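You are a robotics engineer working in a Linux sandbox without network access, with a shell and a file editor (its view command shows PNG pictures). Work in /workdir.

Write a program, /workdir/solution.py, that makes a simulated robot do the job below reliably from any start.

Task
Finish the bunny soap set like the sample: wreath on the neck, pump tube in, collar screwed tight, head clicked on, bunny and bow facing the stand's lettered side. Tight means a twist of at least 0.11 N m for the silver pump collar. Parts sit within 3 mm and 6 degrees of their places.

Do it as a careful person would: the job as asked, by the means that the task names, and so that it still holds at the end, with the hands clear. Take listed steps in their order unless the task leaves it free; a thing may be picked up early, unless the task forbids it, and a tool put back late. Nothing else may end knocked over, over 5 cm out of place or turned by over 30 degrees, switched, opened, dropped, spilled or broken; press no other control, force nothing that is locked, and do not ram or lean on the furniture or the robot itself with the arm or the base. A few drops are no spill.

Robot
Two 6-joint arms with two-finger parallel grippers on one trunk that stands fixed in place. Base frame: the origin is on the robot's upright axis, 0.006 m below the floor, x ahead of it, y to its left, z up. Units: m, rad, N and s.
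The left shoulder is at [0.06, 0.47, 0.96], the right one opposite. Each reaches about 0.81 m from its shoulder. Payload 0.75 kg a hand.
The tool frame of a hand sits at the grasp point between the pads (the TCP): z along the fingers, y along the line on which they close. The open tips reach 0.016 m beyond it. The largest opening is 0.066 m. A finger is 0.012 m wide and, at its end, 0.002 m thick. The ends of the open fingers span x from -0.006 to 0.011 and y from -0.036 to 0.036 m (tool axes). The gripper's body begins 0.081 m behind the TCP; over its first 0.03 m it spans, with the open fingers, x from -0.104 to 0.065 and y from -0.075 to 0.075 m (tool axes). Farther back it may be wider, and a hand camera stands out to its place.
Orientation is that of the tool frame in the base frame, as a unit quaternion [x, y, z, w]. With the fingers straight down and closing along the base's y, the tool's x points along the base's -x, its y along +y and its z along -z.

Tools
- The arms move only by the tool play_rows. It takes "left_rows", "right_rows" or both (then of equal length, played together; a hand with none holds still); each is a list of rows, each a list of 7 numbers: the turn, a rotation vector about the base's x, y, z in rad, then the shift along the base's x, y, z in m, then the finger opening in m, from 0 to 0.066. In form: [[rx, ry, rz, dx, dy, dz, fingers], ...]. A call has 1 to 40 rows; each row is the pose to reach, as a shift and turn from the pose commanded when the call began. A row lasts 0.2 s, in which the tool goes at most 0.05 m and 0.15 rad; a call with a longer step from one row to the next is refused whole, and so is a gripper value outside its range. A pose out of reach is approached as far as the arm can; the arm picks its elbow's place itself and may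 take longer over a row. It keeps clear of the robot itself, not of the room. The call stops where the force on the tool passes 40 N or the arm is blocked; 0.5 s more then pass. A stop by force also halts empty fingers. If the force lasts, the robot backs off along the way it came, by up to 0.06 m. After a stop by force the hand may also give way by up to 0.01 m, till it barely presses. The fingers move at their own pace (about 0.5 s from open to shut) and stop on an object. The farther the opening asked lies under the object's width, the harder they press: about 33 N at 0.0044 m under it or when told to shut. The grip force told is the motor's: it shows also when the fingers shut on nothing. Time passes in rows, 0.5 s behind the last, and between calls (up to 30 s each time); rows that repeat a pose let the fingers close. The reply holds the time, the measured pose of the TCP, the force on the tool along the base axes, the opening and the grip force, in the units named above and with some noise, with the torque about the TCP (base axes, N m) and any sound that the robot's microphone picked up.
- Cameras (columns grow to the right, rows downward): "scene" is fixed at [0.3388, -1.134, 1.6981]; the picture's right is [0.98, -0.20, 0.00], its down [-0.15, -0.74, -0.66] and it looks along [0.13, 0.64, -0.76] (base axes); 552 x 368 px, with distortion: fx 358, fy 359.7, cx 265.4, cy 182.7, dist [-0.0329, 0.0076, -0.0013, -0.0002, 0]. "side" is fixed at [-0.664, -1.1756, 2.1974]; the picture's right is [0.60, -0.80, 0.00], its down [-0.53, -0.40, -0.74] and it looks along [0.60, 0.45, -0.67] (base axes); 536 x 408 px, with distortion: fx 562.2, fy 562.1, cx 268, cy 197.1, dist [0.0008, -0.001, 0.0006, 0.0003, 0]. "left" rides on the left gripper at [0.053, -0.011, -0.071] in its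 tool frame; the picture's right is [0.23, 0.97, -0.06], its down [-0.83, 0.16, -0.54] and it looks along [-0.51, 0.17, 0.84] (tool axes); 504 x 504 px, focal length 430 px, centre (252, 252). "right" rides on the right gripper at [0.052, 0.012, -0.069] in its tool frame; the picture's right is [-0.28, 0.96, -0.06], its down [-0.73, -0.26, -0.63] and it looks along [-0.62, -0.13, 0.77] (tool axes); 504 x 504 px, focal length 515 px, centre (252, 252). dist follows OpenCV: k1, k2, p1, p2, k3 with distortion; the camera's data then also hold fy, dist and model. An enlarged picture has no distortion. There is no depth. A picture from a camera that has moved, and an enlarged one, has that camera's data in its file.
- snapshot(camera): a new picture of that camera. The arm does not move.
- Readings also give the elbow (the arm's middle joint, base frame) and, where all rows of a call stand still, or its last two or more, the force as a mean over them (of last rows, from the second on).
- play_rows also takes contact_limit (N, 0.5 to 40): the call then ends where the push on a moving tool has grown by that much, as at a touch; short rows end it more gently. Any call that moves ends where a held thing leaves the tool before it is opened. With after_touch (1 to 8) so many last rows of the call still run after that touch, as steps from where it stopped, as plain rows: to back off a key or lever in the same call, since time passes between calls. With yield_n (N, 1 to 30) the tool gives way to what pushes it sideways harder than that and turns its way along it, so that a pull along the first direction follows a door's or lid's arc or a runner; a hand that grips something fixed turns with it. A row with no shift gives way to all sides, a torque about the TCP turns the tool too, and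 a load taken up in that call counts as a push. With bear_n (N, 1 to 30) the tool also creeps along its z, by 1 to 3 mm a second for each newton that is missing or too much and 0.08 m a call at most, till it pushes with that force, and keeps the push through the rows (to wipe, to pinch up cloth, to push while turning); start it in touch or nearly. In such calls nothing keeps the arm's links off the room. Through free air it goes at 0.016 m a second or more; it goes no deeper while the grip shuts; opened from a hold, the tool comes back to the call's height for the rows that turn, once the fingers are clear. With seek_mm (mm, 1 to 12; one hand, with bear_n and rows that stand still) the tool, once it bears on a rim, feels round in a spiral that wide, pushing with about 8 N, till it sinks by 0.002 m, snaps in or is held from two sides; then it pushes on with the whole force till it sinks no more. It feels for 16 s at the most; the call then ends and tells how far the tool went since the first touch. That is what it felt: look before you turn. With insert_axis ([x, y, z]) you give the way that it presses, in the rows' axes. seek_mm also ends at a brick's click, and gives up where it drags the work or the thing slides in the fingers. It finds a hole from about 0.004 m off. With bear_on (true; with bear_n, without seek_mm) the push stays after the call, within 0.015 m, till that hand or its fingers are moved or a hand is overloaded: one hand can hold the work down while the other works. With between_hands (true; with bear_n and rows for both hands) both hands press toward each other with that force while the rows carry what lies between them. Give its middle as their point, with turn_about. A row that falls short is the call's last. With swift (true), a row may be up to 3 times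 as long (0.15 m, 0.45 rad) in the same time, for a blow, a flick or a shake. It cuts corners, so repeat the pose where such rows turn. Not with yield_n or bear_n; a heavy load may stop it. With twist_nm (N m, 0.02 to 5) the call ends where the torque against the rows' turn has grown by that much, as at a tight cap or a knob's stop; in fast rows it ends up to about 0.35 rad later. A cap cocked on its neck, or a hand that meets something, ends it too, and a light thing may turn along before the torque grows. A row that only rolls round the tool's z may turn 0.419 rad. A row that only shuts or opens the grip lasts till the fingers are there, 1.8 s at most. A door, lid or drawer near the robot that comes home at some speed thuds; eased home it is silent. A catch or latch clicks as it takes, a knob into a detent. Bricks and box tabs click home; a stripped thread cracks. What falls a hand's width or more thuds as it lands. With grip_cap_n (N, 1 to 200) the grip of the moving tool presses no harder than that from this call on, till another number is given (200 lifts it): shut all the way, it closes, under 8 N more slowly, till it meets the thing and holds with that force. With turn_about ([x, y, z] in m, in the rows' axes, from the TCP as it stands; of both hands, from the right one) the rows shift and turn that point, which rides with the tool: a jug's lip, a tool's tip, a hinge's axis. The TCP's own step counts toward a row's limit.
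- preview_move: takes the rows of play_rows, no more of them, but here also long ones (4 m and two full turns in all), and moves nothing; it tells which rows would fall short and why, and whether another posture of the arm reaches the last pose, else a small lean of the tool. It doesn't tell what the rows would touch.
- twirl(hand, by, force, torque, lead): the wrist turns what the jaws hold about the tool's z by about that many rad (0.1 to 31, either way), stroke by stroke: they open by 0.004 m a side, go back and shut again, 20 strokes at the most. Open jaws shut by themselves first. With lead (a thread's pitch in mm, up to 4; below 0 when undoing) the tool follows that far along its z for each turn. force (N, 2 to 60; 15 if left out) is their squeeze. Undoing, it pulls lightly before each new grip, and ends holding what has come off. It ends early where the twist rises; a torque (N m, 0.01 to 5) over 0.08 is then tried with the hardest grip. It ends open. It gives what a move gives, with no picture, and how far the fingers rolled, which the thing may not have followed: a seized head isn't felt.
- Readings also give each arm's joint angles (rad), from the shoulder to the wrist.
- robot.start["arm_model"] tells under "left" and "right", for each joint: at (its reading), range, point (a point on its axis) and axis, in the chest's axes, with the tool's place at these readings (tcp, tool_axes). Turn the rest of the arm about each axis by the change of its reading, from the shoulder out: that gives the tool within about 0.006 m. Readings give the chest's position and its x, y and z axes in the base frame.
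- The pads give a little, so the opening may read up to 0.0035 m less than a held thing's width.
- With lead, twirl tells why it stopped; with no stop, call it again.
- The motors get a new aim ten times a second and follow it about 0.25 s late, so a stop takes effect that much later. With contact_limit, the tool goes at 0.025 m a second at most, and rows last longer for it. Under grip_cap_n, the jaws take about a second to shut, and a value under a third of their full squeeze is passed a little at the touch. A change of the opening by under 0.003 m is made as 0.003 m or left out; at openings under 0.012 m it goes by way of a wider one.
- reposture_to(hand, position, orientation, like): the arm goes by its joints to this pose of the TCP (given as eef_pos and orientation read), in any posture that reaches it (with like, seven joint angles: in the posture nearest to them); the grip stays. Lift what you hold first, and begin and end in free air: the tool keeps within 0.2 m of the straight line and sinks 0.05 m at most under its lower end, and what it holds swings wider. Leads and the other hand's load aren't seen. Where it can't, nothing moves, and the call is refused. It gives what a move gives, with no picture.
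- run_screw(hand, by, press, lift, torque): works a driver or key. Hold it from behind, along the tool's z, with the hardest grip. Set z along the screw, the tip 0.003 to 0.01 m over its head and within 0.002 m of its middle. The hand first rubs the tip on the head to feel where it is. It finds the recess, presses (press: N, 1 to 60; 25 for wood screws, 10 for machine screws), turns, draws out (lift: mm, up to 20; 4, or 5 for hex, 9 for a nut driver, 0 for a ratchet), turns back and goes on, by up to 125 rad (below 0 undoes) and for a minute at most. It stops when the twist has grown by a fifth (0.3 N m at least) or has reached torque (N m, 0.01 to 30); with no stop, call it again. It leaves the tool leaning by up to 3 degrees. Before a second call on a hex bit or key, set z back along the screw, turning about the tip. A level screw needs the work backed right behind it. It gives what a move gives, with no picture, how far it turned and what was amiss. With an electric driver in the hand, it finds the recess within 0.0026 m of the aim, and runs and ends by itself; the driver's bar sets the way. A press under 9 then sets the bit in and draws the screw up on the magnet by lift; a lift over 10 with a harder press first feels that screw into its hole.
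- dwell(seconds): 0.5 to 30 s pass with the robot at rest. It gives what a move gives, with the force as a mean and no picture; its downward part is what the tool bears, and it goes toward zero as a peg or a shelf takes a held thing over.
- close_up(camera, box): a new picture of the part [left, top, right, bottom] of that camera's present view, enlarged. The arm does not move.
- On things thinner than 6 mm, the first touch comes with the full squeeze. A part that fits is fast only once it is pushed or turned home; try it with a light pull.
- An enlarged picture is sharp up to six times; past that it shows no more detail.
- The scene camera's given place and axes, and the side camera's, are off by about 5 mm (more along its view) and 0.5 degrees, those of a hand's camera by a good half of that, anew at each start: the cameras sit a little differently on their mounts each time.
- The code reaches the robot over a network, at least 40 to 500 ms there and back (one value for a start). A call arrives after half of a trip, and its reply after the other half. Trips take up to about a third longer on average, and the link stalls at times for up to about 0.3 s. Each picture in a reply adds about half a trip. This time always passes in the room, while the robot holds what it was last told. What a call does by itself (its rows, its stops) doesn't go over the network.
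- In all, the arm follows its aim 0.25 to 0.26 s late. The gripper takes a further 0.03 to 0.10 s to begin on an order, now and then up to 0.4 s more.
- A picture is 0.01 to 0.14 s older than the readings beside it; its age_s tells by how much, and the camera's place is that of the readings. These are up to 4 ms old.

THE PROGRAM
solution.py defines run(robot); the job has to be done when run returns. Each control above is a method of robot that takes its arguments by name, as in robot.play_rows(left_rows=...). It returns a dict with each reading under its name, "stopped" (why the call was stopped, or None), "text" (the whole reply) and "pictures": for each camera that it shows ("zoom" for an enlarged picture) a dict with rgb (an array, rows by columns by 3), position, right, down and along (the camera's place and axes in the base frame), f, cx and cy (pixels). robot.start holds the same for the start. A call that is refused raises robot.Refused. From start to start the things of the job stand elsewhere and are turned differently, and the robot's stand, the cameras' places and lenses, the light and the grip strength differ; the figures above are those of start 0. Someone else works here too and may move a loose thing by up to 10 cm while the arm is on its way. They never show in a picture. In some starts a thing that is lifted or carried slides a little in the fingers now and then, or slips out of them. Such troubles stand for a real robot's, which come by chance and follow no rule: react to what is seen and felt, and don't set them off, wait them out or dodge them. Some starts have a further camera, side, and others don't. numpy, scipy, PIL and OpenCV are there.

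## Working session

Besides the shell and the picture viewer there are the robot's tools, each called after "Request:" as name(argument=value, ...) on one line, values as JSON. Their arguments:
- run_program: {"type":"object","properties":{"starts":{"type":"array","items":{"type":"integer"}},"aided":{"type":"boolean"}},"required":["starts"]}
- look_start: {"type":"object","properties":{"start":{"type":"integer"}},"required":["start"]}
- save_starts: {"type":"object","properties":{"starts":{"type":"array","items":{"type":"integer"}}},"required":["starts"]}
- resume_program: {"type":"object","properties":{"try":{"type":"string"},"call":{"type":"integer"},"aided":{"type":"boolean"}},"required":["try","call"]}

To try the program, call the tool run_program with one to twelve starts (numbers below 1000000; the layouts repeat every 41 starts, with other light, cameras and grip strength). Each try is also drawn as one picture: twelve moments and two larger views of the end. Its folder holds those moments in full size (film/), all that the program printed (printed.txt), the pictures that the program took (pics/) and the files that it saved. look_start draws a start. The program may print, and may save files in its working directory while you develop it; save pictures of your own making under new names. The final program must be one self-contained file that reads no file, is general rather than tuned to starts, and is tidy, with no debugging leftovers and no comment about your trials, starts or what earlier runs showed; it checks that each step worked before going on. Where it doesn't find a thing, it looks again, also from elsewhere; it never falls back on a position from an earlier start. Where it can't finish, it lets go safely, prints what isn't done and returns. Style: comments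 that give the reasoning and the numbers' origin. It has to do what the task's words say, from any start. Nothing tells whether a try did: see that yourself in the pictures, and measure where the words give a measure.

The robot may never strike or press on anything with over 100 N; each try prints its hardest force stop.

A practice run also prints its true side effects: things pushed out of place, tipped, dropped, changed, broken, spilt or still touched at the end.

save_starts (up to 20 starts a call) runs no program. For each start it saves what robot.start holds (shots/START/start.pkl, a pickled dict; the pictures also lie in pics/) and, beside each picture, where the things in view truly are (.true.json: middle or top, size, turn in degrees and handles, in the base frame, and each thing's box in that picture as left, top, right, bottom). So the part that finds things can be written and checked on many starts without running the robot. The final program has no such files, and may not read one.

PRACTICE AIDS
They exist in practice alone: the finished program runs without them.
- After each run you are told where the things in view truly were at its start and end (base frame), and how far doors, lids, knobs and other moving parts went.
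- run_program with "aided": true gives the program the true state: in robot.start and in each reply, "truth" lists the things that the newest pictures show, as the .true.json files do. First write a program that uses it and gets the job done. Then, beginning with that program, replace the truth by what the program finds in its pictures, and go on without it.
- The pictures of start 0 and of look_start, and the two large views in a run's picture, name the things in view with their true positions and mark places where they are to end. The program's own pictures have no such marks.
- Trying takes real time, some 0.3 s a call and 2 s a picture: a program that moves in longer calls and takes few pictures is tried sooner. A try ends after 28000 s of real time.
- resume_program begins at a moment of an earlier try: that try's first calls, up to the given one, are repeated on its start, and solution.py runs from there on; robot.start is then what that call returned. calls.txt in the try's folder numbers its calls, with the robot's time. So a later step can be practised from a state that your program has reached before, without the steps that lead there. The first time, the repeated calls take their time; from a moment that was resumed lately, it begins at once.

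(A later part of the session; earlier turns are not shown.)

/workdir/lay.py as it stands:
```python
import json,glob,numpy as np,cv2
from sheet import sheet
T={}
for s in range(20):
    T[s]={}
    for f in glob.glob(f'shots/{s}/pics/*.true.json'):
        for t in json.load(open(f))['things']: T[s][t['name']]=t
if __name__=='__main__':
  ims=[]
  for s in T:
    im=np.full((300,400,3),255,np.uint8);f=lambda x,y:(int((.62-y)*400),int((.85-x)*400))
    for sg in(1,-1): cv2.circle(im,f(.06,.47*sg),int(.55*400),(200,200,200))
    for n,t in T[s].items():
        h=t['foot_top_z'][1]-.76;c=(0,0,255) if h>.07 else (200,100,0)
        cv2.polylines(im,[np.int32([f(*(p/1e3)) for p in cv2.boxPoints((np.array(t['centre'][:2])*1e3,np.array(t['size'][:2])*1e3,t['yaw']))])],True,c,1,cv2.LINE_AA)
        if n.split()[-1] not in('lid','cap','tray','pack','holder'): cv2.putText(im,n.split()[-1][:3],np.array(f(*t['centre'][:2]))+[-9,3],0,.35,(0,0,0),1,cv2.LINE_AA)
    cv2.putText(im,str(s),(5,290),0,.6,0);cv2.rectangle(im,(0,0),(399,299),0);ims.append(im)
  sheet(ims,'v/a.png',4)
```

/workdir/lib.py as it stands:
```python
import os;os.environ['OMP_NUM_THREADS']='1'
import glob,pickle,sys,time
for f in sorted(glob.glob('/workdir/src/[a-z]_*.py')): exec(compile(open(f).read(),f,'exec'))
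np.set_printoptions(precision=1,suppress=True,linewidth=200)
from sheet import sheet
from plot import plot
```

```bash
cd /workdir && cat src/e_*.py src/h_*.py; cat t3.py
```

```text
# ----------------------------------------------------------------------------------------------
# Matching a shape's outline to the edges in a picture
# ----------------------------------------------------------------------------------------------

class Picture:
    """A hand camera's picture. `free` is 1 where the hand's own fingers are not."""

    def __init__(self, rgb, f, centre, posture, free):
        self.rgb, self.f, self.centre, self.posture, self.free = rgb, f, np.array(centre), posture, free
        self.copies = {0: self}

    def reduced(self, factor):
        """A smaller copy, in steps of a half octave."""
        steps = int(np.clip(np.round(-2 * np.log2(factor)), 0, 7))
        if steps not in self.copies:
            n = round(len(self.rgb) * 2 ** (-steps / 2))
            rgb, free = (cv2.resize(a, (n, n), interpolation=cv2.INTER_AREA) for a in (self.rgb, self.free))
            k = n / len(self.rgb)
            self.copies[steps] = Picture(rgb, self.f * k, self.centre * k, self.posture, np.float32(free > .99))
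        return self.copies[steps]

    def pixels(self, points):
        return points[..., :2] / np.maximum(points[..., 2:], .004) * self.f + self.centre - .5

    def shows(self, pixels):
        x, y = np.clip(np.round(pixels).astype(int), 0, len(self.free) - 1).T
        return (self.free[y, x] > 0) & (pixels > 2).all(1) & (pixels < len(self.free) - 3).all(1)

    @cached_property
    def smooth(self):
        return cv2.GaussianBlur(np.float32(self.rgb), (0, 0), .8)

    @cached_property
    def edges(self):
        return edge_field(self.smooth) * self.free[..., None]

    def slide(self, pixels, normals, weights, reach):
        """The agreement of an outline with the edges, for each shift of up to `reach` pixels."""
        field = np.pad(np.dstack([self.edges, self.free]), ((2 * reach,) * 2,) * 2 + ((0, 0),))
        windows = np.lib.stride_tricks.sliding_window_view(field, (2 * reach + 1,) * 2, (0, 1))
        corner = np.round(pixels).astype(int) + reach
        near = ((corner >= 0) & (corner < len(windows))).all(1)
        patches = windows[corner[near, 1], corner[near, 0]]
        agreed = np.tensordot(np.float32(doubled(normals) * weights[:, None])[near], patches[:, :2], 2)
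        shown = np.tensordot(np.float32(weights[near]), patches[:, 2], 1)
        return agreed / np.maximum(shown, .7 * shown.max() + 1e-6)

    def agreement(self, pixels, normals, weights):
        """About 0.9 where the whole outline lies on sharp edges, 0 on chance ones."""
        agreed = np.sum(sample(self.edges, pixels[None])[0] * doubled(normals), 1)
        weights = weights * self.shows(pixels)
        return agreed @ weights / max(weights.sum(), 1e-6)

    def agreements(self, points, normals, weights):
        """The same for many copies of an outline, given in the camera's axes."""
        pixels = points[..., :2] * (np.float32(self.f) / points[..., 2:]) + np.float32(self.centre - .5)
        found = cv2.remap(self.edges, pixels, None, cv2.INTER_LINEAR).reshape(len(points), -1)
        return found @ np.float32(doubled(normals) * weights[:, None]).ravel() / weights.sum()

    def offsets(self, pixels, normals, reach):
        """How far along each normal the likeliest edge lies, and whether there is one."""
        steps = np.arange(-2.5 * reach - 2, 2.5 * reach + 2.01, .5)
        lines = pixels[:, None] + normals[:, None] * steps[:, None]
        beside = 1.5 * normals[:, None, ::-1] * [1, -1]
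        colours = sum(sample(self.smooth, lines + k * beside, cv2.INTER_CUBIC) for k in (-1, 0, 1)) / 3
        rise = norm(colours[:, 2:] - colours[:, :-2], axis=2)
        a, b, c = rise[:, :-2], rise[:, 1:-1], rise[:, 2:]
        peak = (b > a) & (b >= c) & (b > 2.5)  # grey levels a pixel: just over the grain
        offset = steps[2:-2] + peak * .25 * (c - a) / np.maximum(2 * b - a - c, 1e-6)
        likely = peak * np.minimum(b, 20) * np.exp(-.5 * (offset / reach) ** 2)
        return offset[np.arange(len(pixels)), likely.argmax(1)], likely.max(1) > 0


def sample(image, pixels, method=cv2.INTER_LINEAR):
    return cv2.remap(image, np.float32(pixels), None, method, borderMode=cv2.BORDER_REPLICATE)


def doubled(normals):
    """Directions with their angle doubled, so that dark-to-light and light-to-dark count alike."""
    x, y = normals.T
    return np.c_[x * x - y * y, 2 * x * y]


def edge_field(image):
    """Thinned colour edges as doubled directions. Their strength levels off from 6 grey levels a
    pixel on: white on white has to count nearly as much as white on the dark table."""
    gx, gy = cv2.Sobel(image, -1, 1, 0) / 8, cv2.Sobel(image, -1, 0, 1) / 8
    field = np.dstack([(gx * gx - gy * gy).sum(2), 2 * (gx * gy).sum(2)])
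    power, angle = norm(field, axis=2), np.arctan2(field[..., 1], field[..., 0]) / 2
    grid, across = np.dstack(np.indices(power.shape)[::-1]), np.dstack([np.cos(angle), np.sin(angle)])
    ridge = (power >= sample(power, grid + across)) & (power >= sample(power, grid - across))
    return 3 * cv2.GaussianBlur(field * (ridge / (power + 36))[..., None], (0, 0), 1.2)


class Sighting:
    """A shape as a camera should see it: at pose T in the camera's axes, `mm` metres to its
    millimetre, behind some (shape, pose) blockers. A `change` is a turn, a shift and a growth."""

    def __init__(self, shape, T, mm, blockers=()):
        self.shape, self.T, self.mm, self.blockers = shape, T, mm, blockers

    def outline(self, count, change=np.zeros(7)):
        eye = inv(stepped(self.T, change[:6]))[:3, 3] / self.mm
        points, tangents, weights = self.shape.outline(eye, count)
        seen = ~self.shape.hides(points, eye) & ~self.blocked(points)
        return points[seen], tangents[seen], weights[seen]

    def blocked(self, points):
        hidden = np.zeros(len(points), bool)
        for shape, T in self.blockers:
            hidden |= shape.hides(moved(inv(T) @ self.T, points * self.mm) / self.mm, inv(T)[:3, 3] / self.mm)
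        return hidden

    def project(self, picture, outline, change=np.zeros(7)):
        """Pixels and normals of the outline, and how the pixels move with a further change."""
        T = stepped(self.T, change[:6])
        arms = outline[0] @ T[:3, :3].T * self.mm * (1 + change[6])
        points, tangents = arms + T[:3, 3], outline[1] @ T[:3, :3].T
        depth = np.maximum(points[:, 2:], .004)
        flat = points[:, :2] / depth
        normals = unit(tangents[:, :2] - flat * tangents[:, 2:])[:, ::-1] * [-1, 1]
        shift = np.dstack([np.tile(np.eye(2), (len(flat), 1, 1)), -flat]) * picture.f / depth[..., None]
        motion = np.dstack([np.cross(arms[:, None], shift), shift, shift @ arms[..., None]])
        return picture.pixels(points), normals, motion

    def guesses(self, picture, outline, C):
        """The changes, out of the covariance C, that lay the outline on most edges."""
        pixels, normals, motion = self.project(picture, outline)
        shown = picture.shows(pixels)
        G = motion[shown].mean(0)
        S = G @ C @ G.T + np.eye(2)
        reach = int(min(3.3 * np.sqrt(np.linalg.eigvalsh(S)[1]), 45))
        shifts = np.dstack(np.mgrid[-reach:reach + 1, -reach:reach + 1][::-1])
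        unlikely = .006 * np.sum(shifts @ inv(S) * shifts, 2)
        # Sliding covers the shift in the picture. What else can happen to the outline is drawn by lot.
        rest = C - C @ G.T @ inv(S) @ G @ C
        J = np.einsum('ni,nij->nj', normals, motion)[shown]
        count = int(min(4 * np.mean(np.sum(J @ rest * J, 1)), 60))
        draws = np.random.default_rng(0).standard_normal((count, 7)) @ np.linalg.cholesky(rest).T * 1.2
        found = []
        for change in [np.zeros(7), *draws]:
            turned = self.outline(180, change) if norm(change[:3]) > .2 else outline
            scores = picture.slide(*self.project(picture, turned, change)[:2], turned[2], reach) - unlikely
            change[3:5] += np.linalg.solve(G[:, 3:5], shifts.reshape(-1, 2)[scores.argmax()])
            found.append((scores.max(), change))
        return [change for _, change in sorted(found, key=lambda f: -f[0])[:3]]

    def refine(self, stages, change, C):
        """Draws the outline onto the nearest edges, in ever finer (picture, reach) stages."""
        for k, (picture, reach) in enumerate(stages):
            if k % 3 == 0:
                outline = self.outline(320, change)
                if len(outline[0]) < 8:
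                    return 0, change, C
            pixels, normals, motion = self.project(picture, outline, change)
            offsets, found = picture.offsets(pixels, normals, reach)
            weights = outline[2] * picture.shows(pixels)
            # Neighbours err together: the outline counts as 25 points, each good to half a pixel.
            weights = weights * found / (1 + (2 * offsets / reach) ** 2) ** 1.5 * 100 / max(weights.sum(), 80)
            J = np.einsum('ni,nij->nj', normals, motion)
            after = inv(J.T * weights @ J + inv(C))
            change = change + after @ (J.T @ (weights * offsets) - inv(C) @ change)
        scores = [picture.agreement(*self.project(picture, outline, change)[:2], outline[2])
                  for picture, _ in stages[2:4]]
        return np.mean(scores), change, after

    def match(self, picture, C):
        """Agreement, change and its covariance; None if too little of the shape is in view."""
        outline = self.outline(180)
        pixels = self.project(picture, outline)[0]
        shown = picture.shows(pixels)
        if shown.sum() < 14 or self.T[2, 3] < 0:
            return None
        per_mm = picture.f * self.mm / moved(self.T, outline[0][shown].mean(0) * self.mm)[2]
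        coarse = np.clip(40 / norm(pixels[shown].std(0)), 1 / per_mm, 2 / per_mm)
        fine = min(1, 5 / per_mm)  # the shapes are not known better than a fifth of a millimetre
        stages = [(picture.reduced(factor), reach) for factor, reach in
                  [(coarse, 2.5), (coarse, 2), (coarse, 1.5), (np.sqrt(coarse * fine), 1.5), (fine, 1.5), (fine, 1.2)]]
        fits = [self.refine(stages, guess, C) for guess in self.guesses(stages[0][0], outline, C)]
        return max(fits, key=lambda fit: fit[0] - .003 * fit[1] @ inv(C) @ fit[1])


class Eyes:
    """Takes the hand cameras' pictures and feeds what they show to the belief."""

    SIDE = 504  # pixels
    # What one picture can be off by however well it matches: turn, shift, growth.
    FLOOR = np.diag(np.square([.006, .006, .006, .1 * MM, .1 * MM, .15 * MM, .003]))

    def __init__(self, robot, belief):
        self.robot, self.belief = robot, belief
        self.f = {side: robot.start['pictures'][side]['f'] for side in SIGN}

    def frame(self, side, opening, f=None, centre=(SIDE / 2, SIDE / 2)):
        """An empty picture that knows where the fingers are in it."""
        picture = Picture(None, f or self.f[side], centre, self.belief.postures[side],
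                          np.ones((self.SIDE, self.SIDE), np.float32))
        to_camera = inv(self.belief.mount(side))
        for which in (-1, 1):
            tip, middle, root = (np.array(finger(which, opening, z, .5)) for z in (16.6, -30, -60))
            for corners in [(tip, middle), (middle, root, root + (14, 0, 16))]:  # a bulge near the root
                pixels = picture.pixels(moved(to_camera, np.vstack(corners) * MM))
                cv2.fillConvexPoly(picture.free, cv2.convexHull(np.int32(np.round(pixels))), 0)
        return picture

    def take(self, side, box=None):
        if box is None:
            shot = self.robot.snapshot(camera=side)['pictures'][side]
        else:
            shot = self.robot.close_up(camera=side, box=box)['pictures']['zoom']
        posture = self.belief.postures[side]
        posture.update(camera_pose(shot) @ inv(self.belief.mounts[side]))  # the arm settles after its reply
        picture = self.frame(side, posture.opening, shot['f'], (shot['cx'], shot['cy']))
        picture.rgb = np.asarray(shot['rgb'])
        return picture

    def mosaic(self, side):
        """The whole view at twice the resolution, from four enlarged quarters."""
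        half = self.SIDE // 2
        rows = [[self.take(side, [x, y, x + half, y + half]) for x in (0, half)] for y in (0, half)]
        rgb = np.vstack([np.hstack([quarter.rgb for quarter in row]) for row in rows])
        free = np.block([[quarter.free for quarter in row] for row in rows])
        return Picture(rgb, rows[0][0].f, rows[0][0].centre, rows[0][0].posture, free)

    def close_up(self, side, *names, margin=8 * MM):
        """A picture enlarged round what is in view of these things."""
        frame = self.frame(side, self.belief.postures[side].opening)
        corners = []
        for name in names:
            sighting = self.sighting(name, self.belief.camera(frame.posture))
            pixels = sighting.project(frame, sighting.outline(180))[0]
            corners += [pixels[frame.shows(pixels)] + sign * margin * frame.f / norm(sighting.T[:3, 3])
                        for sign in (-1, 1)]
        corners = np.vstack(corners)
        half = int(max(np.ptp(corners, axis=0).max() / 2, self.SIDE / 12)) if len(corners) else self.SIDE
        if half > self.SIDE / 3:
            return self.take(side)
        x, y = np.clip((corners.min(0) + corners.max(0)) / 2, half, self.SIDE - half).astype(int).tolist()
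        return self.take(side, [x - half, y - half, x + half, y + half])

    def sighting(self, name, camera):
        belief = self.belief
        seen = {other: inv(camera) @ belief.where(other) for other in belief.parent}
        middles = {other: moved(T, SHAPES[other].middle * belief.mm) for other, T in seen.items()}
        cones = {other: SHAPES[other].radius * belief.mm / norm(middle) for other, middle in middles.items()}
        blockers = [(SHAPES[other], T) for other, T in seen.items() if other != name
                    and norm(unit(middles[other]) - unit(middles[name])) < cones[other] + cones[name]]
        return Sighting(SHAPES[name], seen[name], belief.mm, blockers)

    def learn(self, picture, sighting, predict, least, trial=False):
        """Matches a sighting; predict() gives its pose and size from the belief. Returns the
        agreement, or 0 if it doesn't fit. A trial leaves the belief as it is."""
        def change():
            T, mm = predict()
            return np.r_[apart(sighting.T, T), mm / sighting.mm - 1]

        slope = self.belief.slope(change)
        stale = picture.posture is not self.belief.postures[picture.posture.side]  # its flex is forgotten
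        before = slope @ self.belief.P @ slope.T + self.FLOOR + stale * np.diag(np.r_[spread(0, 0, .6, .6), 0] ** 2)
        score, found, after = sighting.match(picture, before) or (0, np.zeros(7), before)
        # 40 is far out in a chi-square of 7: the thing has moved, or this is something else.
        if score < least or found @ inv(before) @ found > 40:
            return 0
        if not trial:
            self.belief.correct(slope, before, found, after)
        return score

    def measure(self, picture, name, least=.35, trial=False):
        belief = self.belief
        return self.learn(picture, self.sighting(name, belief.camera(picture.posture)),
                          lambda: (inv(belief.camera(picture.posture)) @ belief.where(name), belief.mm), least, trial)

    def measure_fingers(self, picture):
        """The fingers in their own camera's picture tell how that camera sits on the hand."""
        side, belief = picture.posture.side, self.belief
        whole = Picture(picture.rgb, picture.f, picture.centre, picture.posture, np.ones_like(picture.free))
        sighting = Sighting(finger_shape(picture.posture.opening), inv(belief.mount(side)), MM)
        return self.learn(whole, sighting, lambda: (inv(belief.mount(side)), MM), .4)

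    def look(self, side, *names):
        """Measures these things in one picture. Returns those that are where they should be."""
        picture = self.close_up(side, *names)
        return [name for name in names if self.measure(picture, name)]

    def bunny(self, picture):
        """How far round the bottle the bunny is from the believed front; None if it doesn't show.
        Its outline is slid round the belly until there is tan just inside and white just outside."""
        sighting = self.sighting('bottle', self.belief.camera(picture.posture))
        rim = np.linspace(BUNNY[:-1], BUNNY[1:], 4)[1:3].reshape(-1, 2)
        outward = np.tile(unit(np.diff(BUNNY, axis=0))[:, ::-1] * [-1, 1], (2, 1))
        angles = np.arange(-180, 180) * DEG
        tans = []
        for around, z in ((rim - .7 * outward).T, (rim + .7 * outward).T):
            points = on_belly(around + 29 * angles[:, None], z + 0 * angles[:, None])
            pixels = picture.pixels(moved(sighting.T, points * sighting.mm))
            colours = sample(picture.smooth, pixels)
            tans.append((colours[..., 0] - colours[..., 2]) / (colours.sum(2) + 30))
        points, pixels = points.reshape(-1, 3), pixels.reshape(-1, 2)
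        facing = np.sum(unit(inv(sighting.T)[:3, 3] / sighting.mm - points) * unit(points * [1, 1, 0]), 1)
        seen = ((facing > .2) & picture.shows(pixels) & ~sighting.blocked(points)).reshape(len(angles), -1)
        scores = np.sum(np.tanh((tans[0] - tans[1]) / .04) * seen, 1) / np.maximum(seen.sum(1), .7 * len(rim))
        if scores.max() < .3:
            return None
        return np.angle(np.maximum(scores - .8 * scores.max(), 0) @ np.exp(1j * angles))


# ----------------------------------------------------------------------------------------------
# Finding things
# ----------------------------------------------------------------------------------------------

# In the order of the search (what is found hides and excludes its look-alikes): the mm to a pixel
# at which a thing is sought, and the yaws to try, so close that its rim stays within a pixel.
SEARCH = {'sample': (2.8, np.arange(0, 360, 6)), 'stand': (2.5, np.arange(0, 360, 5)), 'bottle': (2, [0]),
          'holder': (2, np.arange(0, 90, 7.5)), 'tube': (1.2, [0]), 'wreath': (1.2, np.arange(0, 40, 5)),
          'soap': (1.7, np.arange(0, 180, 15)), 'bow': (1.2, np.arange(0, 360, 10)), 'collar': (1.2, [0]),
          'head': (1.2, np.arange(0, 360, 7.5))}
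WORK_AREA = np.mgrid[.22:.61:.06, -.42:.49:.06].reshape(2, -1).T  # tiles of table that the arms reach
# What to look at (x, y), how far from straight down and toward which azimuth. The first four views
# cover the work area; the others look behind the tall things.
STATIONS = [((.4, -.22), 25, 0), ((.4, -.04), 25, 10), ((.4, .1), 25, -10), ((.4, .28), 25, 0),
            ((.46, .18), 15, -90), ((.36, .05), 30, -80), ((.46, -.12), 15, 90), ((.42, .08), 35, 80),
            ((.32, -.2), 10, 0), ((.32, .28), 10, 0), ((.42, .3), 15, 90), ((.42, -.3), 15, -90)]
SURE = .55  # chance edges give an agreement of up to about 0.45


class Scout:
    """Moves the hand cameras about and finds things on the table."""

    def __init__(self, belief, eyes, arms, planner):
        self.belief, self.eyes, self.arms, self.planner = belief, eyes, arms, planner
        self.missing = dict.fromkeys(SEARCH)  # with the place where each was last

    def go(self, arm, T):
        """The other hand makes way first, unless it is at work."""
        other = self.arms[OTHER[arm.side]]
        if not other.load:
            other.park()
        arm.bend_wrist(1)
        arm.travel(T)

    def view(self, point, ignore, slant, azimuth=None, distance=.17):
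        """Brings a camera to where it sees a point well. Returns its side."""
        for arm, T in itertools.islice(self.planner.viewpoints(point, ignore, slant, azimuth, distance), 0, 25, 5):
            try:
                self.go(arm, T)
            except NoWay:
                continue
            if arm.opening < WIDEST:
                arm.fingers(WIDEST)
            return arm.side
        raise NoWay('no camera gets a view')

    def scan(self, picture, name):
        """Lays a thing's outline on every place of the table in view: (agreement, pose) of the best
        place for each tile and yaw."""
        belief, (step, yaws) = self.belief, SEARCH[name]
        shape = Shape.joined(*[(SHAPES[part], pose(T[:3, 3] / belief.mm, T[:3, :3]))
                               for part in belief.family(name) for T in [belief.between(name, part)]])
        to_camera = inv(belief.camera(picture.posture))
        obstacles = Obstacles(belief, 'left', belief.family(name))
        offsets = np.mgrid[-30:30:step, -30:30:step, :1].reshape(3, -1).T * MM
        found = []
        for x, y in WORK_AREA:
            middle = np.array([x, y, belief.table + (name == 'tube') * HOLDER_TOP * belief.mm])
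            places = middle + offsets
            if name == 'tube':
                places = places[norm((places - belief.where('holder')[:3, 3])[:, :2], axis=1) < .05]
            else:
                places = places[obstacles.distances(places + UP * .002).min(0) > .005]
            places = places[picture.shows(picture.pixels(moved(to_camera, places + UP * shape.top / 2 * belief.mm)))]
            if not len(places):
                continue
            reduced = picture.reduced(moved(to_camera, middle)[2] / picture.f / (step * MM))
            for yaw in yaws:
                sighting = Sighting(shape, to_camera @ pose(middle, UP * yaw * DEG), belief.mm)
                points, tangents, weights = sighting.outline(200 if name in ('sample', 'tube') else 90)
                above = points[:, 2] >= 0
                normals = sighting.project(reduced, (points[above], tangents[above]))[1]
                spread_out = (np.float32(moved(sighting.T, points[above] * belief.mm))
                              + np.float32((places - middle) @ to_camera[:3, :3].T)[:, None])
                scores = reduced.agreements(spread_out, normals, weights[above])
                found.append((scores.max(), pose(places[scores.argmax()], UP * yaw * DEG)))
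        return found

    def seek(self, name, pictures, scans):
        """Tries the best places of a scan in earnest. True if the thing is at one of them."""
        belief = self.belief
        sigma = spread(3, 5, 100, 3) if name == 'tube' else spread(0, 5, 100, 0)  # the tube may lean

        def fit(T, picture, trial=True):
            belief.put_on_table(name, T, sigma)
            return self.eyes.measure(picture, name, SURE, trial)

        trials = [(fit(T, picture), T, picture) for picture in scans
                  for _, T in sorted(self.scan(picture, name), key=lambda found: -found[0])[:5]]
        score, T, best = max(trials, key=lambda trial: trial[0], default=(0, None, None))
        if not score:
            belief.forget(name)
            return False
        if name == 'stand':  # only its recesses tell one end from the other
            T = max(T, T @ about_z(np.pi), key=lambda S: fit(S, best))
        fit(T, best, trial=False)
        for picture in pictures:
            if picture is not best:
                self.eyes.measure(picture, name, SURE)
        belief.ground = np.vstack([belief.ground, moved(belief.where(name), bulk_points(name) * belief.mm)[:, :2]])
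        return True

    def lose(self, name):
        self.missing[name] = self.belief.where(name)[:2, 3]
        self.belief.forget(name)

    def find(self):
        """Looks from one place after another, first where they were last, till all things are found."""
        belief, pictures, fresh = self.belief, [], []
        stations = [(place, 15, None) for place in self.missing.values() if place is not None] + STATIONS
        for place, slant, azimuth in stations:
            if not self.missing:
                break
            try:
                side = self.view(np.r_[place, belief.table], list(SEARCH), slant * DEG, azimuth and azimuth * DEG, .42)
            except NoWay:
                continue
            picture = self.eyes.mosaic(side)
            self.eyes.measure_fingers(picture)
            for name in SEARCH:
                if name not in self.missing:
                    self.eyes.measure(picture, name, SURE)
            pictures.append(picture)
            fresh.append(picture)
            if len(pictures) >= 4 or 'sample' not in self.missing:
                for name in SEARCH:
                    if name in self.missing and self.seek(name, pictures, fresh):
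                        del self.missing[name]
                fresh = []
        if self.missing:
            raise Trouble('not found: ' + ', '.join(self.missing))
# detector on the start pictures (native resolution), arm errors unknown
from lib import *
from lay import T as TR
exec(open('dev.py').read().replace("Sighting.match = _m",""));say=lambda *a:None
SURE=.3
for lay in map(int,sys.argv[1:]):
    class R:
        start=pickle.load(open(f'shots/{lay}/start.pkl','rb'))
        def snapshot(s,**k): return s.start
    job=Job(R());B=job.belief;P=[job.eyes.take(h) for h in SIGN];out=[];t0=time.time();sc=[]
    for p in P: job.eyes.measure_fingers(p)
    om=job.eyes.measure
    def m(p,n,l,trial=False):
        r=om(p,n,l,trial);sc.append((r,B.where(n)));return r
    job.eyes.measure=m
    for n in SEARCH:
        sc.clear();x,PP=B.x.copy(),B.P.copy();ok=job.scout.seek(n,[],P);O=true_poses(TR[lay].values(),B)[n];good=lambda T:norm((T-O)[:2,3])<.045
        a=max([s for s,T in sc if good(T)],default=0);b=max([s for s,T in sc if not good(T)],default=0);dy=wrap(yaw_of(B.where(n))-yaw_of(O))/DEG
        out.append(f'{n[:3]} {a:.2f}/{b:.2f}'.replace('0.','.')+(f'Y{dy:.0f}' if a>b and n in('sample','stand','bow','head') and abs(dy)>12 else ''))
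        if max(b,.5)>=a: B.x,B.P=x,PP;B.forget(n)
    print(lay,f'{time.time()-t0:.0f}s',*out,flush=True)
```

```bash
cd /workdir && cat src/i_*.py
```

```text
# ----------------------------------------------------------------------------------------------
# The job
# ----------------------------------------------------------------------------------------------

# Where the collar rests on the thread and the head on the stem, before they are made fast.
RESTS = {'collar': 119.3, 'head': 157.}
TURNS = {'wreath': ALL_ROUND, 'tube': ALL_ROUND, 'collar': ALL_ROUND, 'soap': (0, 12)}
THREAD = 3.  # nominal mm a turn
TIGHT = .26  # N m: the 0.11 asked for, and as much again and more for the friction in the reading


class Job:
    def __init__(self, robot):
        self.robot, self.belief = robot, Belief(robot.start)
        self.eyes = Eyes(robot, self.belief)
        self.arms = {side: Arm(robot, self.belief, side) for side in SIGN}
        self.planner = Planner(self.belief, self.arms)
        self.scout = Scout(self.belief, self.eyes, self.arms, self.planner)
        self.held = None  # the Move with which a hand holds its load
        self.worker = None  # the side that screws and clicks

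    # -- Taking a part from here to there --

    def seat(self, name):
        belief, (onto, (x, y, z)) = self.belief, SEATS[name]

        def at():
            place = np.array([x, y, RESTS.get(name, z)]) * belief.mm
            if name in ('bow', 'head'):  # these go over the tube, which has some play in the neck
                place[:2] = moved(belief.between(onto, 'tube'), UP * (place[2] - NECK_TOP * belief.mm))[:2]
            return belief.where(onto) @ pose(place)

        return Target(onto, at, TURNS.get(name, (0,)))

    def check(self, side, name, shift=.7):
        """Makes sure that a thing still stands where it did, give or take `shift` mm. Returns what
        was seen of it and of all that is on it."""
        family = self.belief.family(name)
        self.belief.loosen(name, spread(0, 1, shift, 0))
        for rider in family[1:]:
            self.belief.loosen(rider, spread(.2, 1, .25, .1))
        seen = self.eyes.look(side, *family)
        if not seen:
            raise Lost(name)
        return seen

    def check_load(self, arm):
        """Sees how a part lies in the fingers; if not as it did, it may have slid."""
        name = arm.load
        for sigma in (spread(1, 1, .3, .3), spread(5, 5, 3, 3)):
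            self.belief.loosen(name, sigma, arm.pose @ pose(TIPS))
            if self.eyes.look(arm.side, *self.belief.family(name)[::-1]):
                break
        if not self.holds(arm):
            raise Trouble(f'the {name} has slipped')

    def holds(self, arm):
        """The opening reads up to 3.5 mm under the width."""
        return -6 * MM < arm.posture.opening - self.planner.width(arm.load, self.held.heading) < 3 * MM

    def hover(self, arm, at, height, look, point=TIPS, within=.7 * MM):
        """Brings the tool exactly over at(), coming from above and looking on the way."""
        for extra in (7 * MM, 0):
            if arm.pose[2, 3] - at()[2, 3] > height + 2 * extra or not extra:
                arm.glide(raised(at(), height + extra))
        look()
        arm.trim(raised(at(), arm.pose[2, 3] - at()[2, 3]), point, within)

    def pick(self, arm, name, move):
        belief, grip = self.belief, self.planner.grip(name)
        gate = (grip.top - grip.tips) * belief.mm + 5 * MM

        def at():
            return belief.where(name) @ self.planner.grasp(name, move.heading, move.pitch)

        self.scout.go(arm, raised(at(), gate + .025))
        arm.fingers(self.planner.opening(name, move.heading))
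        self.check(arm.side, name)
        self.hover(arm, at, gate, lambda: self.check(arm.side, name), within=(.5 if name == 'wreath' else .8) * MM)
        if arm.sink(at()) > 2.5 * MM:
            raise Trouble(f'the fingers did not get round the {name}')
        arm.fingers(0, grip_cap_n=grip.force)
        belief.hand_over(name, arm.side)
        belief.loosen(name, spread(1.5, 3, 1, .7), arm.pose @ pose(TIPS))
        self.held = move
        if not self.holds(arm):
            raise Trouble(f'the fingers missed the {name}')
        arm.glide(raised(arm.pose, self.planner.lift(name)))
        self.check_load(arm)

    def place(self, arm, name, target, turn):
        belief, onto = self.belief, target.onto
        watcher = arm.side

        def at():
            return target.at() @ about_z(HEADINGS[turn]) @ belief.between(name, arm.side)

        def look():
            self.check_load(arm)
            if onto:
                self.check(watcher, onto)
            if watcher != arm.side:
                self.eyes.look(watcher, name)

        self.scout.go(arm, raised(at(), self.planner.lift(name)))
        if onto and name == 'bottle':  # its belly hides its foot from the hand that carries it
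            watcher = self.scout.view(target.at()[:3, 3] + UP * .04, belief.family(onto) + belief.family(name),
                                      55 * DEG, distance=.2)
        look()
        for height, within in GATES[name] if onto else [(7, 3)]:
            for _ in range(4):
                self.hover(arm, at, height * belief.mm, look, belief.between(arm.side, name)[:3, 3], within * MM)
                if arm.sink(raised(at(), max(height - 13, 0) * belief.mm)) < 3 * MM:
                    break
                arm.glide(raised(arm.pose, .02))
            else:
                raise Trouble(f'the {name} does not go in')
        if arm.sink(at()) > 3 * MM:
            raise Trouble(f'the {name} sticks short of its place')
        self.release(arm, onto)

    def release(self, arm, onto):
        """Lets go, and sees where the part has settled."""
        belief, name = self.belief, arm.load
        grip = self.planner.grip(name)
        if onto:
            belief.loosen(onto, spread(0, 1, 1.5, 0))  # it gives way as a part goes in
            belief.hand_over(name, onto, spread(1.5, 2, 1, 1.5))
        else:
            belief.put(name, None, lambda: pose((*belief.where(name)[:2, 3], belief.table),
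                                                UP * yaw_of(belief.where(name))), spread(0, 3, 2, 0))
        opening, self.held = self.planner.opening(name, self.held.heading), None
        arm.fingers(opening)
        arm.glide(raised(arm.pose, (grip.top - grip.tips) * belief.mm + .025))
        if not set(belief.family(name)) & set(self.check(arm.side, onto or name)):
            raise Lost(name)

    def bring(self, name, target):
        for _ in range(3):
            move, stop = self.planner.choose(name, target, self.held)
            arm = self.arms[move.side]
            if not self.held:
                self.pick(arm, name, move)
            self.place(arm, name, stop, move.turn)
            if stop is target:
                return
        raise Trouble(f'the {name} does not get to its place')

    def error(self, name, fast=True):
        """How far a part is from its seat: mm, and degrees."""
        onto, (x, y, z) = SEATS[name]
        T = self.belief.between(onto, name)
        turn = wrap(yaw_of(T), 2 * np.pi / len(TURNS.get(name, (0,)))) * (TURNS.get(name) is not ALL_ROUND)
        place = np.array([x, y, z if fast else RESTS.get(name, z)]) * self.belief.mm
        return norm(T[:3, 3] - place) / MM, np.hypot(tilt_of(T), turn) / DEG

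    def put_on(self, name):
        self.bring(name, self.seat(name))
        shift, turn = self.error(name, fast=False)
        if shift > 3.5 or turn > 8:
            raise Trouble(f'the {name} sits {shift:.1f} mm and {turn:.0f} degrees off')

    # -- The other steps --

    def make_room(self):
        """The hand nearer to the tube works from above; the bottle goes where the other can hold it."""
        tube = self.belief.where('tube')[:3, 3]
        self.worker = min(SIGN, key=lambda side: norm(tube - SHOULDER[side]))
        place = self.planner.bench(self.worker)[0]
        if place is not None:
            self.bring('bottle', self.planner.on_table(place, turns=ALL_ROUND))

    def above(self, name, height, roll=0.):
        """The worker's tool on a part's axis, the fingers' ends at that height, the wrist rolled."""
        place = moved(self.belief.where(name), UP * height * self.belief.mm)
        return pose(place + UP * TIPS[2]) @ leaning(self.arms[self.worker].heading(place) - roll, 0)

    def hold_bottle(self, helper):
        belief, heading = self.belief, self.planner.bench(self.worker)[1]

        def at(back):
            return self.planner.side_hold(belief.where('bottle')[:3, 3], heading) @ pose(-UP * back)

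        self.arms[self.worker].park()
        helper.fingers(WIDEST)
        helper.bend_wrist(-1)
        helper.travel(at(.07))
        for back in (.05, .03):
            self.check(helper.side, 'bottle')
            helper.glide(at(back))
        self.check(helper.side, 'bottle')
        for back in (.018, .008, 0, 0):
            helper.glide(at(back))
        helper.fingers(0, grip_cap_n=20)
        belief.loosen('bottle', spread(0, 2, 1.5, 0))
        if helper.posture.opening < 46 * belief.mm:  # the belly is 55 wide there
            raise Trouble('the helping hand missed the bottle')

    def stroke(self, arm):
        """Turns the gripped collar as far as the wrist goes. True once it is tight."""
        def room():
            return HIGHEST[5] - SIGN[arm.side] * arm.q[5]

        arm.press(4)  # for the thread to catch
        arm.roll(.04, .02)
        idle = min(arm.posture.torque[2], .1)
        while room() > .4:
            # Slow rows, because the stop comes a quarter of a second late and the seat is hard.
            if arm.roll(min(room() - .3, 2.7), .07, THREAD * self.belief.mm, twist_nm=.1)['stopped']:
                twists = []
                for _ in range(14):
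                    arm.roll(.015)
                    twists.append(arm.posture.torque[2] - idle)
                    if np.mean(twists[-2:]) > TIGHT:
                        arm.roll(-.035)  # lets the wrist's spring unwind
                        return True
        return False

    def screw(self):
        belief, arm, helper = self.belief, self.arms[self.worker], self.arms[OTHER[self.worker]]
        self.hold_bottle(helper)

        def at():
            return self.above('collar', GRIPS['collar'].tips, -2.75)

        arm.fingers(self.planner.opening('collar') + 2 * LEEWAY)
        arm.travel(raised(at(), .055))
        self.check(arm.side, 'bottle')
        for _ in range(5):
            self.hover(arm, at, .012, lambda: self.check(arm.side, 'bottle'), UP * TIPS[2], .5 * MM)
            arm.sink(at())
            free = arm.bias
            arm.fingers(0, grip_cap_n=HARD)
            tight = self.stroke(arm)
            arm.send([arm.q], arm.bias if tight else free)
            arm.fingers(self.planner.opening('collar') + 2 * LEEWAY)
            arm.glide(raised(arm.pose, .055 if tight else .022))
            belief.loosen('collar', spread(1, 0, .5, 3))
            belief.loosen('tube', spread(1, 0, .7, .3))
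            belief.loosen('wreath', spread(0, 5, .3, 0))
            self.check(arm.side, 'bottle', 1.5)
            if tight:
                break
            arm.roll(SIGN[arm.side] * (arm.solve(at()) - arm.q)[5])
        self.let_go(helper)
        self.check(arm.side, 'bottle', 1.5)
        if not tight or self.error('collar')[0] > 2.5:
            raise Trouble('the collar does not run down its thread')
        self.planner.handle = 'collar'

    def find_bunny(self, azimuths):
        """Looks at the belly toward one azimuth after another until the bunny shows."""
        belief = self.belief
        for azimuth in azimuths:
            side = self.scout.view((belief.where('bottle') @ belief.up(85))[:3, 3], belief.family('bottle'),
                                   60 * DEG, azimuth)
            self.check(side, 'bottle')
            angle = self.eyes.bunny(self.eyes.close_up(side, 'bottle'))
            if angle is not None:
                belief.turn_axes('bottle', angle)
                return True
        return False

    def find_front(self):
        belief = self.belief
        if not self.find_bunny(np.array([0, -75, 75, -150, 150]) * DEG):
            T = belief.where('bottle')
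            self.bring('bottle', self.planner.on_table(T[:3, 3], yaw_of(T), range(9, 16)))
            raise Trouble('the bunny does not show')
        self.find_bunny([yaw_of(belief.where('bottle')) + np.pi / 2])  # once more, face to face

    def click(self):
        """Presses the head home with the shut fingers' ends: held by its sides, it would slide."""
        belief, arm = self.belief, self.arms[self.worker]

        def at():
            return self.above('head', 17.7) @ pose(-TIPS * [1, 0, 0])

        self.scout.go(arm, raised(at(), .025))
        self.check(arm.side, 'bottle')
        arm.fingers(.006)
        self.hover(arm, at, .006, lambda: self.check(arm.side, 'bottle'))
        arm.sink(at())
        free = arm.bias
        for _ in range(12):
            if arm.press(3).get('heard') or arm.posture.force[2] > 33:
                break
        arm.send([arm.q] * 2, free)
        arm.glide(raised(arm.pose, .025))
        arm.fingers(WIDEST)
        belief.loosen('head', spread(2, 2, .5, 4))
        self.check(arm.side, 'bottle')
        if self.error('head')[0] > 2.5:
            raise Trouble('the head has not clicked on')
        self.planner.handle = 'head'

    # -- When something goes wrong --

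    def let_go(self, arm):
        """The helping hand opens and draws back the way it came."""
        arm.fingers(WIDEST)
        arm.glide(arm.pose @ pose(-UP * .07))

    def recover(self, trouble):
        raise trouble

    def steps(self):
        return [
            ('wreath on the neck', lambda: self.put_on('wreath')),
            ('bottle within both hands\' reach', self.make_room),
            ('pump tube in', lambda: self.put_on('tube')),
            ('collar on', lambda: self.put_on('collar')),
            ('collar screwed tight', self.screw),
            ('bunny found', self.find_front),
            ('bow on', lambda: self.put_on('bow')),
            ('head on', lambda: self.put_on('head')),
            ('head clicked', self.click),
            ('soap on the stand', lambda: self.put_on('soap')),
            ('bottle on the stand', lambda: self.put_on('bottle')),
        ]

    def attempt(self, title, step):
        for _ in range(5):
            try:
                self.scout.find()
                step()
                return True
            except (Trouble, self.robot.Refused) as trouble:
                print(f'{title}: {trouble}')
                self.recover(trouble)
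        return False
```

```bash
cd /workdir && cat src/f_*.py
```

```text
# ----------------------------------------------------------------------------------------------
# Moving the arms
# ----------------------------------------------------------------------------------------------

WIDEST = .066
DOWN = pose(turn=np.diag([-1., 1., -1.]))  # fingers down, the camera on the -x side
TIPS = np.array([3.6, 0, 16]) * MM  # midway between the fingers' ends


class Trouble(Exception):
    """A step did not work out; it may be tried again."""


class NoWay(Trouble):
    """The arms can't do that as things stand; nothing has moved."""


class Lost(Trouble):
    """A thing is not where it was."""

    def __init__(self, name):
        super().__init__(f'the {name} is not to be seen where it should be')
        self.name = name


def lattice(*spans, pitch=14):
    """Points on the surface of a box, from three (low, high) spans in mm."""
    grids = [np.linspace(a, b, int(abs(b - a) / pitch) + 2) for a, b in spans]
    return [p for p in itertools.product(*grids) if any(v in span for v, span in zip(p, spans))]


# Rail, motor and wrist, the bracket on one side and the camera on the other, in the tool's axes.
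HAND_BODY = MM * np.vstack([lattice((-20, 32), (-75, 75), (-108, -81), pitch=18),
                            lattice((-30, 30), (-30, 30), (-230, -108), pitch=31),
                            lattice((-110, -35), (-24, 24), (-140, -96), pitch=26),
                            lattice((42, 67), (-24, 24), (-92, -64), pitch=17)])


def hand_points(opening):
    fingers = [finger(side, opening, z) for side in (-1, 1) for z in (16, 10, 3, -5, -14, -25, -36)]
    roots = [lattice((-23, 35), (side * (opening / MM / 2 + 6), side * (opening / MM / 2 + 24)), (-97, -46),
                     pitch=20) for side in (-1, 1)]
    return np.vstack([np.vstack(fingers + roots) * MM, HAND_BODY])


def bulk_points(name):
    return np.vstack([rounded(half_x, half_y, r, z)[:-1:3] + (x, y, 0)
                      for x, y, half_x, half_y, r, bottom, top in BULK[name]
                      for z in np.linspace(bottom, top, int((top - bottom) / 20) + 2)])


def outside(hull, points):
    """How far points lie outside a convex outline on the table."""
    return (points[:, :2] @ hull.equations[:, :2].T + hull.equations[:, 2]).max(1)


class Obstacles:
    """All that one arm has to keep clear of, as it stands now; `alone` if the other will make way."""

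    def __init__(self, belief, side, ignore=(), alone=False):
        self.side, self.mm, self.table = side, belief.mm, belief.table
        skipped = {*ignore, *belief.riders(side)}
        boxes = [(inv(belief.where(name)), box) for name in belief.parent if name not in skipped
                 for box in BULK[name]]
        boxes.append((np.eye(4), np.array([0, 0, .18, .6, .01, 0, .84]) / self.mm))  # the robot's platform
        self.back, self.boxes = (np.array(column, float) for column in zip(*boxes))
        self.known = ConvexHull(np.vstack([belief.ground, [(0, -.6), (0, .6), (.18, -.5), (.18, .5)]]))
        other = belief.postures[OTHER[side]]
        self.other = KDTree([SHOULDER[other.side]] if alone else np.vstack(
            [moved(belief.tool(other), hand_points(other.opening)), self.forearm(other.side, other.q)]))

    @staticmethod
    def forearm(side, q):
        elbow, wrist, _ = links(side, q)
        across = unit(np.cross(wrist - elbow, UP))
        return np.vstack([np.linspace(elbow, wrist, 10) + .04 * out for out in (-UP, across, -across)])

    def distances(self, points):
        """From each box to each point."""
        local = (points @ self.back[:, :3, :3].transpose(0, 2, 1) + self.back[:, None, :3, 3]) / self.mm
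        x, y, half_x, half_y, r, bottom, top = self.boxes.T[..., None]
        out = np.hypot(np.maximum(abs(local[..., 0] - x) - half_x + r, 0),
                       np.maximum(abs(local[..., 1] - y) - half_y + r, 0)) - r
        over = np.maximum(bottom - local[..., 2], local[..., 2] - top)
        gaps = np.hypot(np.maximum(out, 0), np.maximum(over, 0)) + np.minimum(np.maximum(out, over), 0)
        return gaps * self.mm

    def gaps(self, T, q, points):
        """From the hand's points (tool axes) and the forearm to all that is near. The table only
        counts for the hand's body, since the fingers work right on it."""
        points = np.vstack([moved(T, points), self.forearm(self.side, q)])
        to_arm = self.other.query(points, distance_upper_bound=.1)[0].min() - .025  # the robot's own margin
        to_table = moved(T, HAND_BODY)[:, 2].min() - self.table
        # Craft supplies stand round the parts. They count as a bank that rises at 45 degrees to
        # 0.14 m; as it is only a guess, a hand may dip into it if there is no other way.
        bank = np.minimum(outside(self.known, points) - .012, .14)
        to_bank = np.min(points[:, 2] - self.table - bank, where=bank > 0, initial=1)
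        return np.r_[self.distances(points).min(1), to_arm, to_table, max(to_bank, to_bank / 6) + .006]


def line(A, B, axis=UP, laps=0, step=.012, turn=.1):
    """Poses from A (left out) to B. The tool's `axis` swings the short way while the tool twists
    round it, the short way or with a lap more or less."""
    a, b = A[:3, :3] @ axis, B[:3, :3] @ axis
    twist = rotvec((swing(a, b) @ A[:3, :3]).T @ B[:3, :3]) @ axis + 2 * np.pi * laps
    swung, shift = rotvec(swing(a, b)), B[:3, 3] - A[:3, 3]
    count = int(max(norm(shift) / step, np.hypot(twist, norm(swung)) / turn)) + 1
    return [pose(A[:3, 3] + shift * t, rot(swung * t) @ A[:3, :3] @ rot(axis * twist * t))
            for t in np.arange(1, count + 1) / count]


class Arm:
    """Takes true poses, and makes up for what the soft joints fall short by."""

    # Friction lets a joint stand still while its command turns round and crosses twice this
    # angle. These are the low ends of the range, so that making up for it doesn't overshoot.
    PLAY = np.array([.3, 10, 6, 2.5, 2.5, 1.5]) * 1e-3
    STIFFNESS = np.array([130, 200, 180, 35, 55, 7.])  # N m/rad, from force readings against lead
    # Joint angles in the free air before the chest, with the wrist bent down and bent up.
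    FLIP = {1: np.array([1.2, -.1, 1.9, 0, 1.3, 0]), -1: np.array([1.2, 0, 2.1, 0, -.6, 0])}

    def __init__(self, robot, belief, side):
        self.robot, self.belief, self.side = robot, belief, side
        self.opening = WIDEST
        self.aim = self.q  # what the joints are told
        self.way = np.zeros(6)  # where in its play each joint is, -1 to 1

    @property
    def posture(self):
        return self.belief.postures[self.side]

    @property
    def pose(self):
        return self.belief.where(self.side)

    @property
    def bent(self):
        return 1 if self.posture.q[4] >= 0 else -1

    @property
    def q(self):
        q = inverse(self.side, self.posture.read, self.bent)
        return self.posture.q if q is None else q

    @property
    def bias(self):
        """How far the joints' commands lead them, apart from the play."""
        return self.aim - self.q - self.PLAY * self.way

    @property
    def load(self):
        return next(iter(self.belief.riders(self.side)), None)

    def solve(self, T, bent=None):
        """The joint readings at which the tool truly has the pose T; None if it is too far."""
        belief, side = self.belief, self.side
        q = inverse(side, inv(belief.base(side)) @ T @ small(-belief[side + ' flex']), bent or self.bent)
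        return None if q is None else q - belief[side + ' joints']

    def reaches(self, T, slack=0., bent=None):
        """Like solve, within the joints' ranges. The elbow stays out of the unseen room beside."""
        q = self.solve(T, bent)
        if q is None:
            return None
        angles = q * [1, 1, 1, 1, np.sign(q[4]), 1]
        if (angles < LOWEST - slack).any() or (angles > HIGHEST + slack * np.array([1, .2, 1, 1, .3, .6])).any():
            return None
        return q if UPPER_ARM * np.sin(q[1] + CRANK) * np.sin(q[0]) > -.025 - .1 * slack else None

    def call(self, control, **arguments):
        reply = getattr(self.robot, control)(**arguments)
        self.belief.read(reply)
        return reply

    def send(self, targets, bias=None, **options):
        """Plays joint targets, a row each. A given bias replaces the present one, which is how a
        push is taken back."""
        bias, previous, poses = self.bias if bias is None else bias, self.q, [forward(self.side, self.aim)]
        for q in targets:
            self.way, previous = np.clip(self.way + (q - previous) / .0025, -1, 1), q
            self.aim = q + bias + self.PLAY * self.way
            poses += line(poses[-1], forward(self.side, self.aim), step=.045, turn=.145)
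        for k in range(0, len(poses) - 1, 40):
            rows = [[*apart(poses[k], T).round(6).tolist(), float(self.opening)] for T in poses[k + 1:k + 41]]
            reply = self.call('play_rows', **{self.side + '_rows': rows}, **options)
            miss = apart(self.posture.read, poses[k + len(rows)])
            fell_short = 'out of reach' in reply['text'] and (norm(miss[:3]) > .08 or norm(miss[3:]) > .02)
            if reply['stopped'] or fell_short:
                self.aim, self.way = self.q, np.zeros(6)  # the command is now the reading
                if 'torque grew' in str(reply['stopped']):
                    break
                raise Trouble(reply['stopped'] or f'the {self.side} arm fell short')
        return reply

    def fingers(self, opening, **options):
        self.opening = float(np.clip(opening, 0, WIDEST))
        return self.send([self.q] * 3, **options)

    def glide(self, goal, step=.008, **options):
        """Straight to a pose near by."""
        targets = [self.solve(T) for T in line(self.pose, goal, step=step)]
        if any(q is None for q in targets):
            raise NoWay(f'out of the {self.side} arm\'s reach')
        return self.send(targets, **options)

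    def trim(self, goal, point=TIPS, within=.5 * MM, tries=6):
        """Brings a point of the tool over its place, using the waist and the wrist alone: the
        shoulder and the elbow carry the arm and stick too much for steps under a millimetre."""
        for _ in range(tries):
            q, at = self.q, pose(point)
            error = apart(self.pose @ at, goal @ at)
            if norm(error[3:5]) < within and abs(error[2]) < .02:
                return True
            J = arm_jacobian(self.side, q)
            J[3:] += np.cross(J[:3].T, self.pose[:3, :3] @ point).T
            J[:, 1:3] = 0
            weights = 1 / np.array([.015, .015, .01, .2 * MM, .2 * MM, 2 * MM])
            self.send([q + .7 * np.linalg.lstsq(J * weights[:, None], error * weights, rcond=None)[0]])
        return False

    def sink(self, goal):
        """Straight down to a pose, or until something bears the hand with 5 N more than the joints'
        friction does. Returns the height that is left."""
        free, friction = self.bias, np.clip(self.posture.force[2], 2, 5)
        for _ in range(12):
            left, push = self.pose[2, 3] - goal[2, 3], self.posture.force[2] - friction
            if left < .7 * MM or push > 5:
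                break
            self.glide(raised(goal, max(left - 7 * MM, 0)), step=.003)
        if push > 3:
            self.send([self.q], free)
        return left

    def press(self, newtons):
        """Pushes down harder by that much, without the soft wrist bending away."""
        return self.send([self.q] * 2, self.bias - newtons * arm_jacobian(self.side, self.q)[5] / self.STIFFNESS)

    def roll(self, angle, step=.14, lead=0., **options):
        """Turns about the tool's own axis, sinking by `lead` for each full turn."""
        sinking = (self.solve(raised(self.pose, -lead)) - self.solve(self.pose)) / (2 * np.pi)
        change = (sinking + SIGN[self.side] * np.eye(6)[5]) * angle
        return self.send(np.linspace(self.q, self.q + change, int(abs(angle) / step) + 2)[1:], **options)

    def points(self):
        """The hand and its load, in the tool's axes."""
        belief = self.belief
        return np.vstack([hand_points(self.posture.opening)] + [
            moved(belief.between(self.side, name), bulk_points(name) * belief.mm)
            for name in belief.riders(self.side)])

    def routes(self, goal, axis):
        """Ways to a goal as lists of legs: up, across and down, and round by the shoulder where
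        the arm is too short to rise."""
        start = self.pose

        def over(T, height):
            T = raised(T, max(height - T[2, 3], 0))
            outward = unit((T[:3, 3] - SHOULDER[self.side]) * [1, 1, 0])
            shifted = (pose(outward * d) @ T for d in (0, -.015, -.03, -.05, -.08, .03, .06))
            return next((S for S in shifted if self.reaches(S, .06) is not None), T)

        low, high = sorted([start[2, 3], goal[2, 3]])
        for height in [low, high] + [h for h in np.arange(high + .02, self.belief.table + .4, .025)]:
            A, B = over(start, height), over(goal, height)
            for laps in (0, -1, 1):
                across = line(A, B, axis, laps)
                bows = np.sin(np.linspace(0, np.pi, len(across) + 1)[1:])
                for bend in (0, -.07, .07):
                    yield [line(start, A), [pose((bend * k, 0, 0)) @ T for k, T in zip(bows, across)], line(B, goal)]

    def plan(self, goal):
        """The best route, as legs of (joint angles, gap); short, but shy of things and the table."""
        obstacles, points = Obstacles(self.belief, self.side), self.points()

        def gap(T, q):
            return min(*obstacles.gaps(T, q, points), moved(T, points)[:, 2].min() - obstacles.table)

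        if self.reaches(goal, .12) is None or gap(goal, self.solve(goal)) < MM:
            raise NoWay(f'the {self.side} arm can\'t get there')
        least = min(4 * MM, gap(self.pose, self.q) - MM, gap(goal, self.solve(goal)) - MM)

        def rated(route, limit):
            legs, cost, before = [], 0, self.q
            for poses in route:
                legs.append([])
                for T in poses:
                    q = self.reaches(T, .15)
                    if q is None or abs(q - before).max() > .6 or cost > limit:
                        return np.inf, None
                    legs[-1].append((q, gap(T, q)))
                    if legs[-1][-1][1] < least:
                        return np.inf, None
                    cost, before = cost + 1 + 150 * np.exp(-max(legs[-1][-1][1], 0) / (4.5 * MM)), q
            return cost, legs

        best = np.inf, None
        upright = [self.belief.between(self.side, self.load)[:3, 2]] if self.load else []
        for axis in upright + [UP]:
            for route in self.routes(goal, axis):
                if sum(map(len, route)) < best[0]:
                    best = min(best, rated(route, best[0]), key=lambda option: option[0])
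            if best[1]:
                return best[1]
        raise NoWay(f'no free way for the {self.side} arm')

    def travel(self, goal):
        """Each leg is a call of its own, so that no corner is cut; fast only where there is room."""
        for leg in self.plan(goal):
            if abs(leg[-1][0] - self.q).max() < .004:
                continue
            targets = [self.q]
            for (q, gap), (following, _) in zip(leg, leg[1:]):
                step = apart(forward(self.side, targets[-1]), forward(self.side, following))
                if norm(step[3:]) > min(gap, .037) or norm(step[:3]) > .13:
                    targets.append(q)
            self.send(targets[1:] + [leg[-1][0]] * 2)

    def bend_wrist(self, bent):
        """A level hand at table height needs the wrist bent up (-1); all else has it bent down."""
        if self.bent != bent:
            self.travel(forward(self.side, self.FLIP[self.bent]))
            T = forward(self.side, self.FLIP[bent])
            self.call('reposture_to', hand=self.side, position=T[:3, 3].tolist(),
                      orientation=Rotation.from_matrix(T[:3, :3]).as_quat().tolist(),
                      like=np.insert(self.FLIP[bent], 2, 0).tolist())
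            self.aim, self.way = self.FLIP[bent], np.zeros(6)

    def heading(self, place):
        return np.arctan2(*(place - SHOULDER[self.side])[1::-1])

    def park(self):
        place = np.array([.33, -SIGN[self.side] * .36, self.belief.table + (.38 if self.load else .29)])
        self.bend_wrist(1)
        if norm(self.pose[:3, 3] - place) > .04:
            self.travel(pose(place) @ about_z(self.heading(place)) @ DOWN)
```

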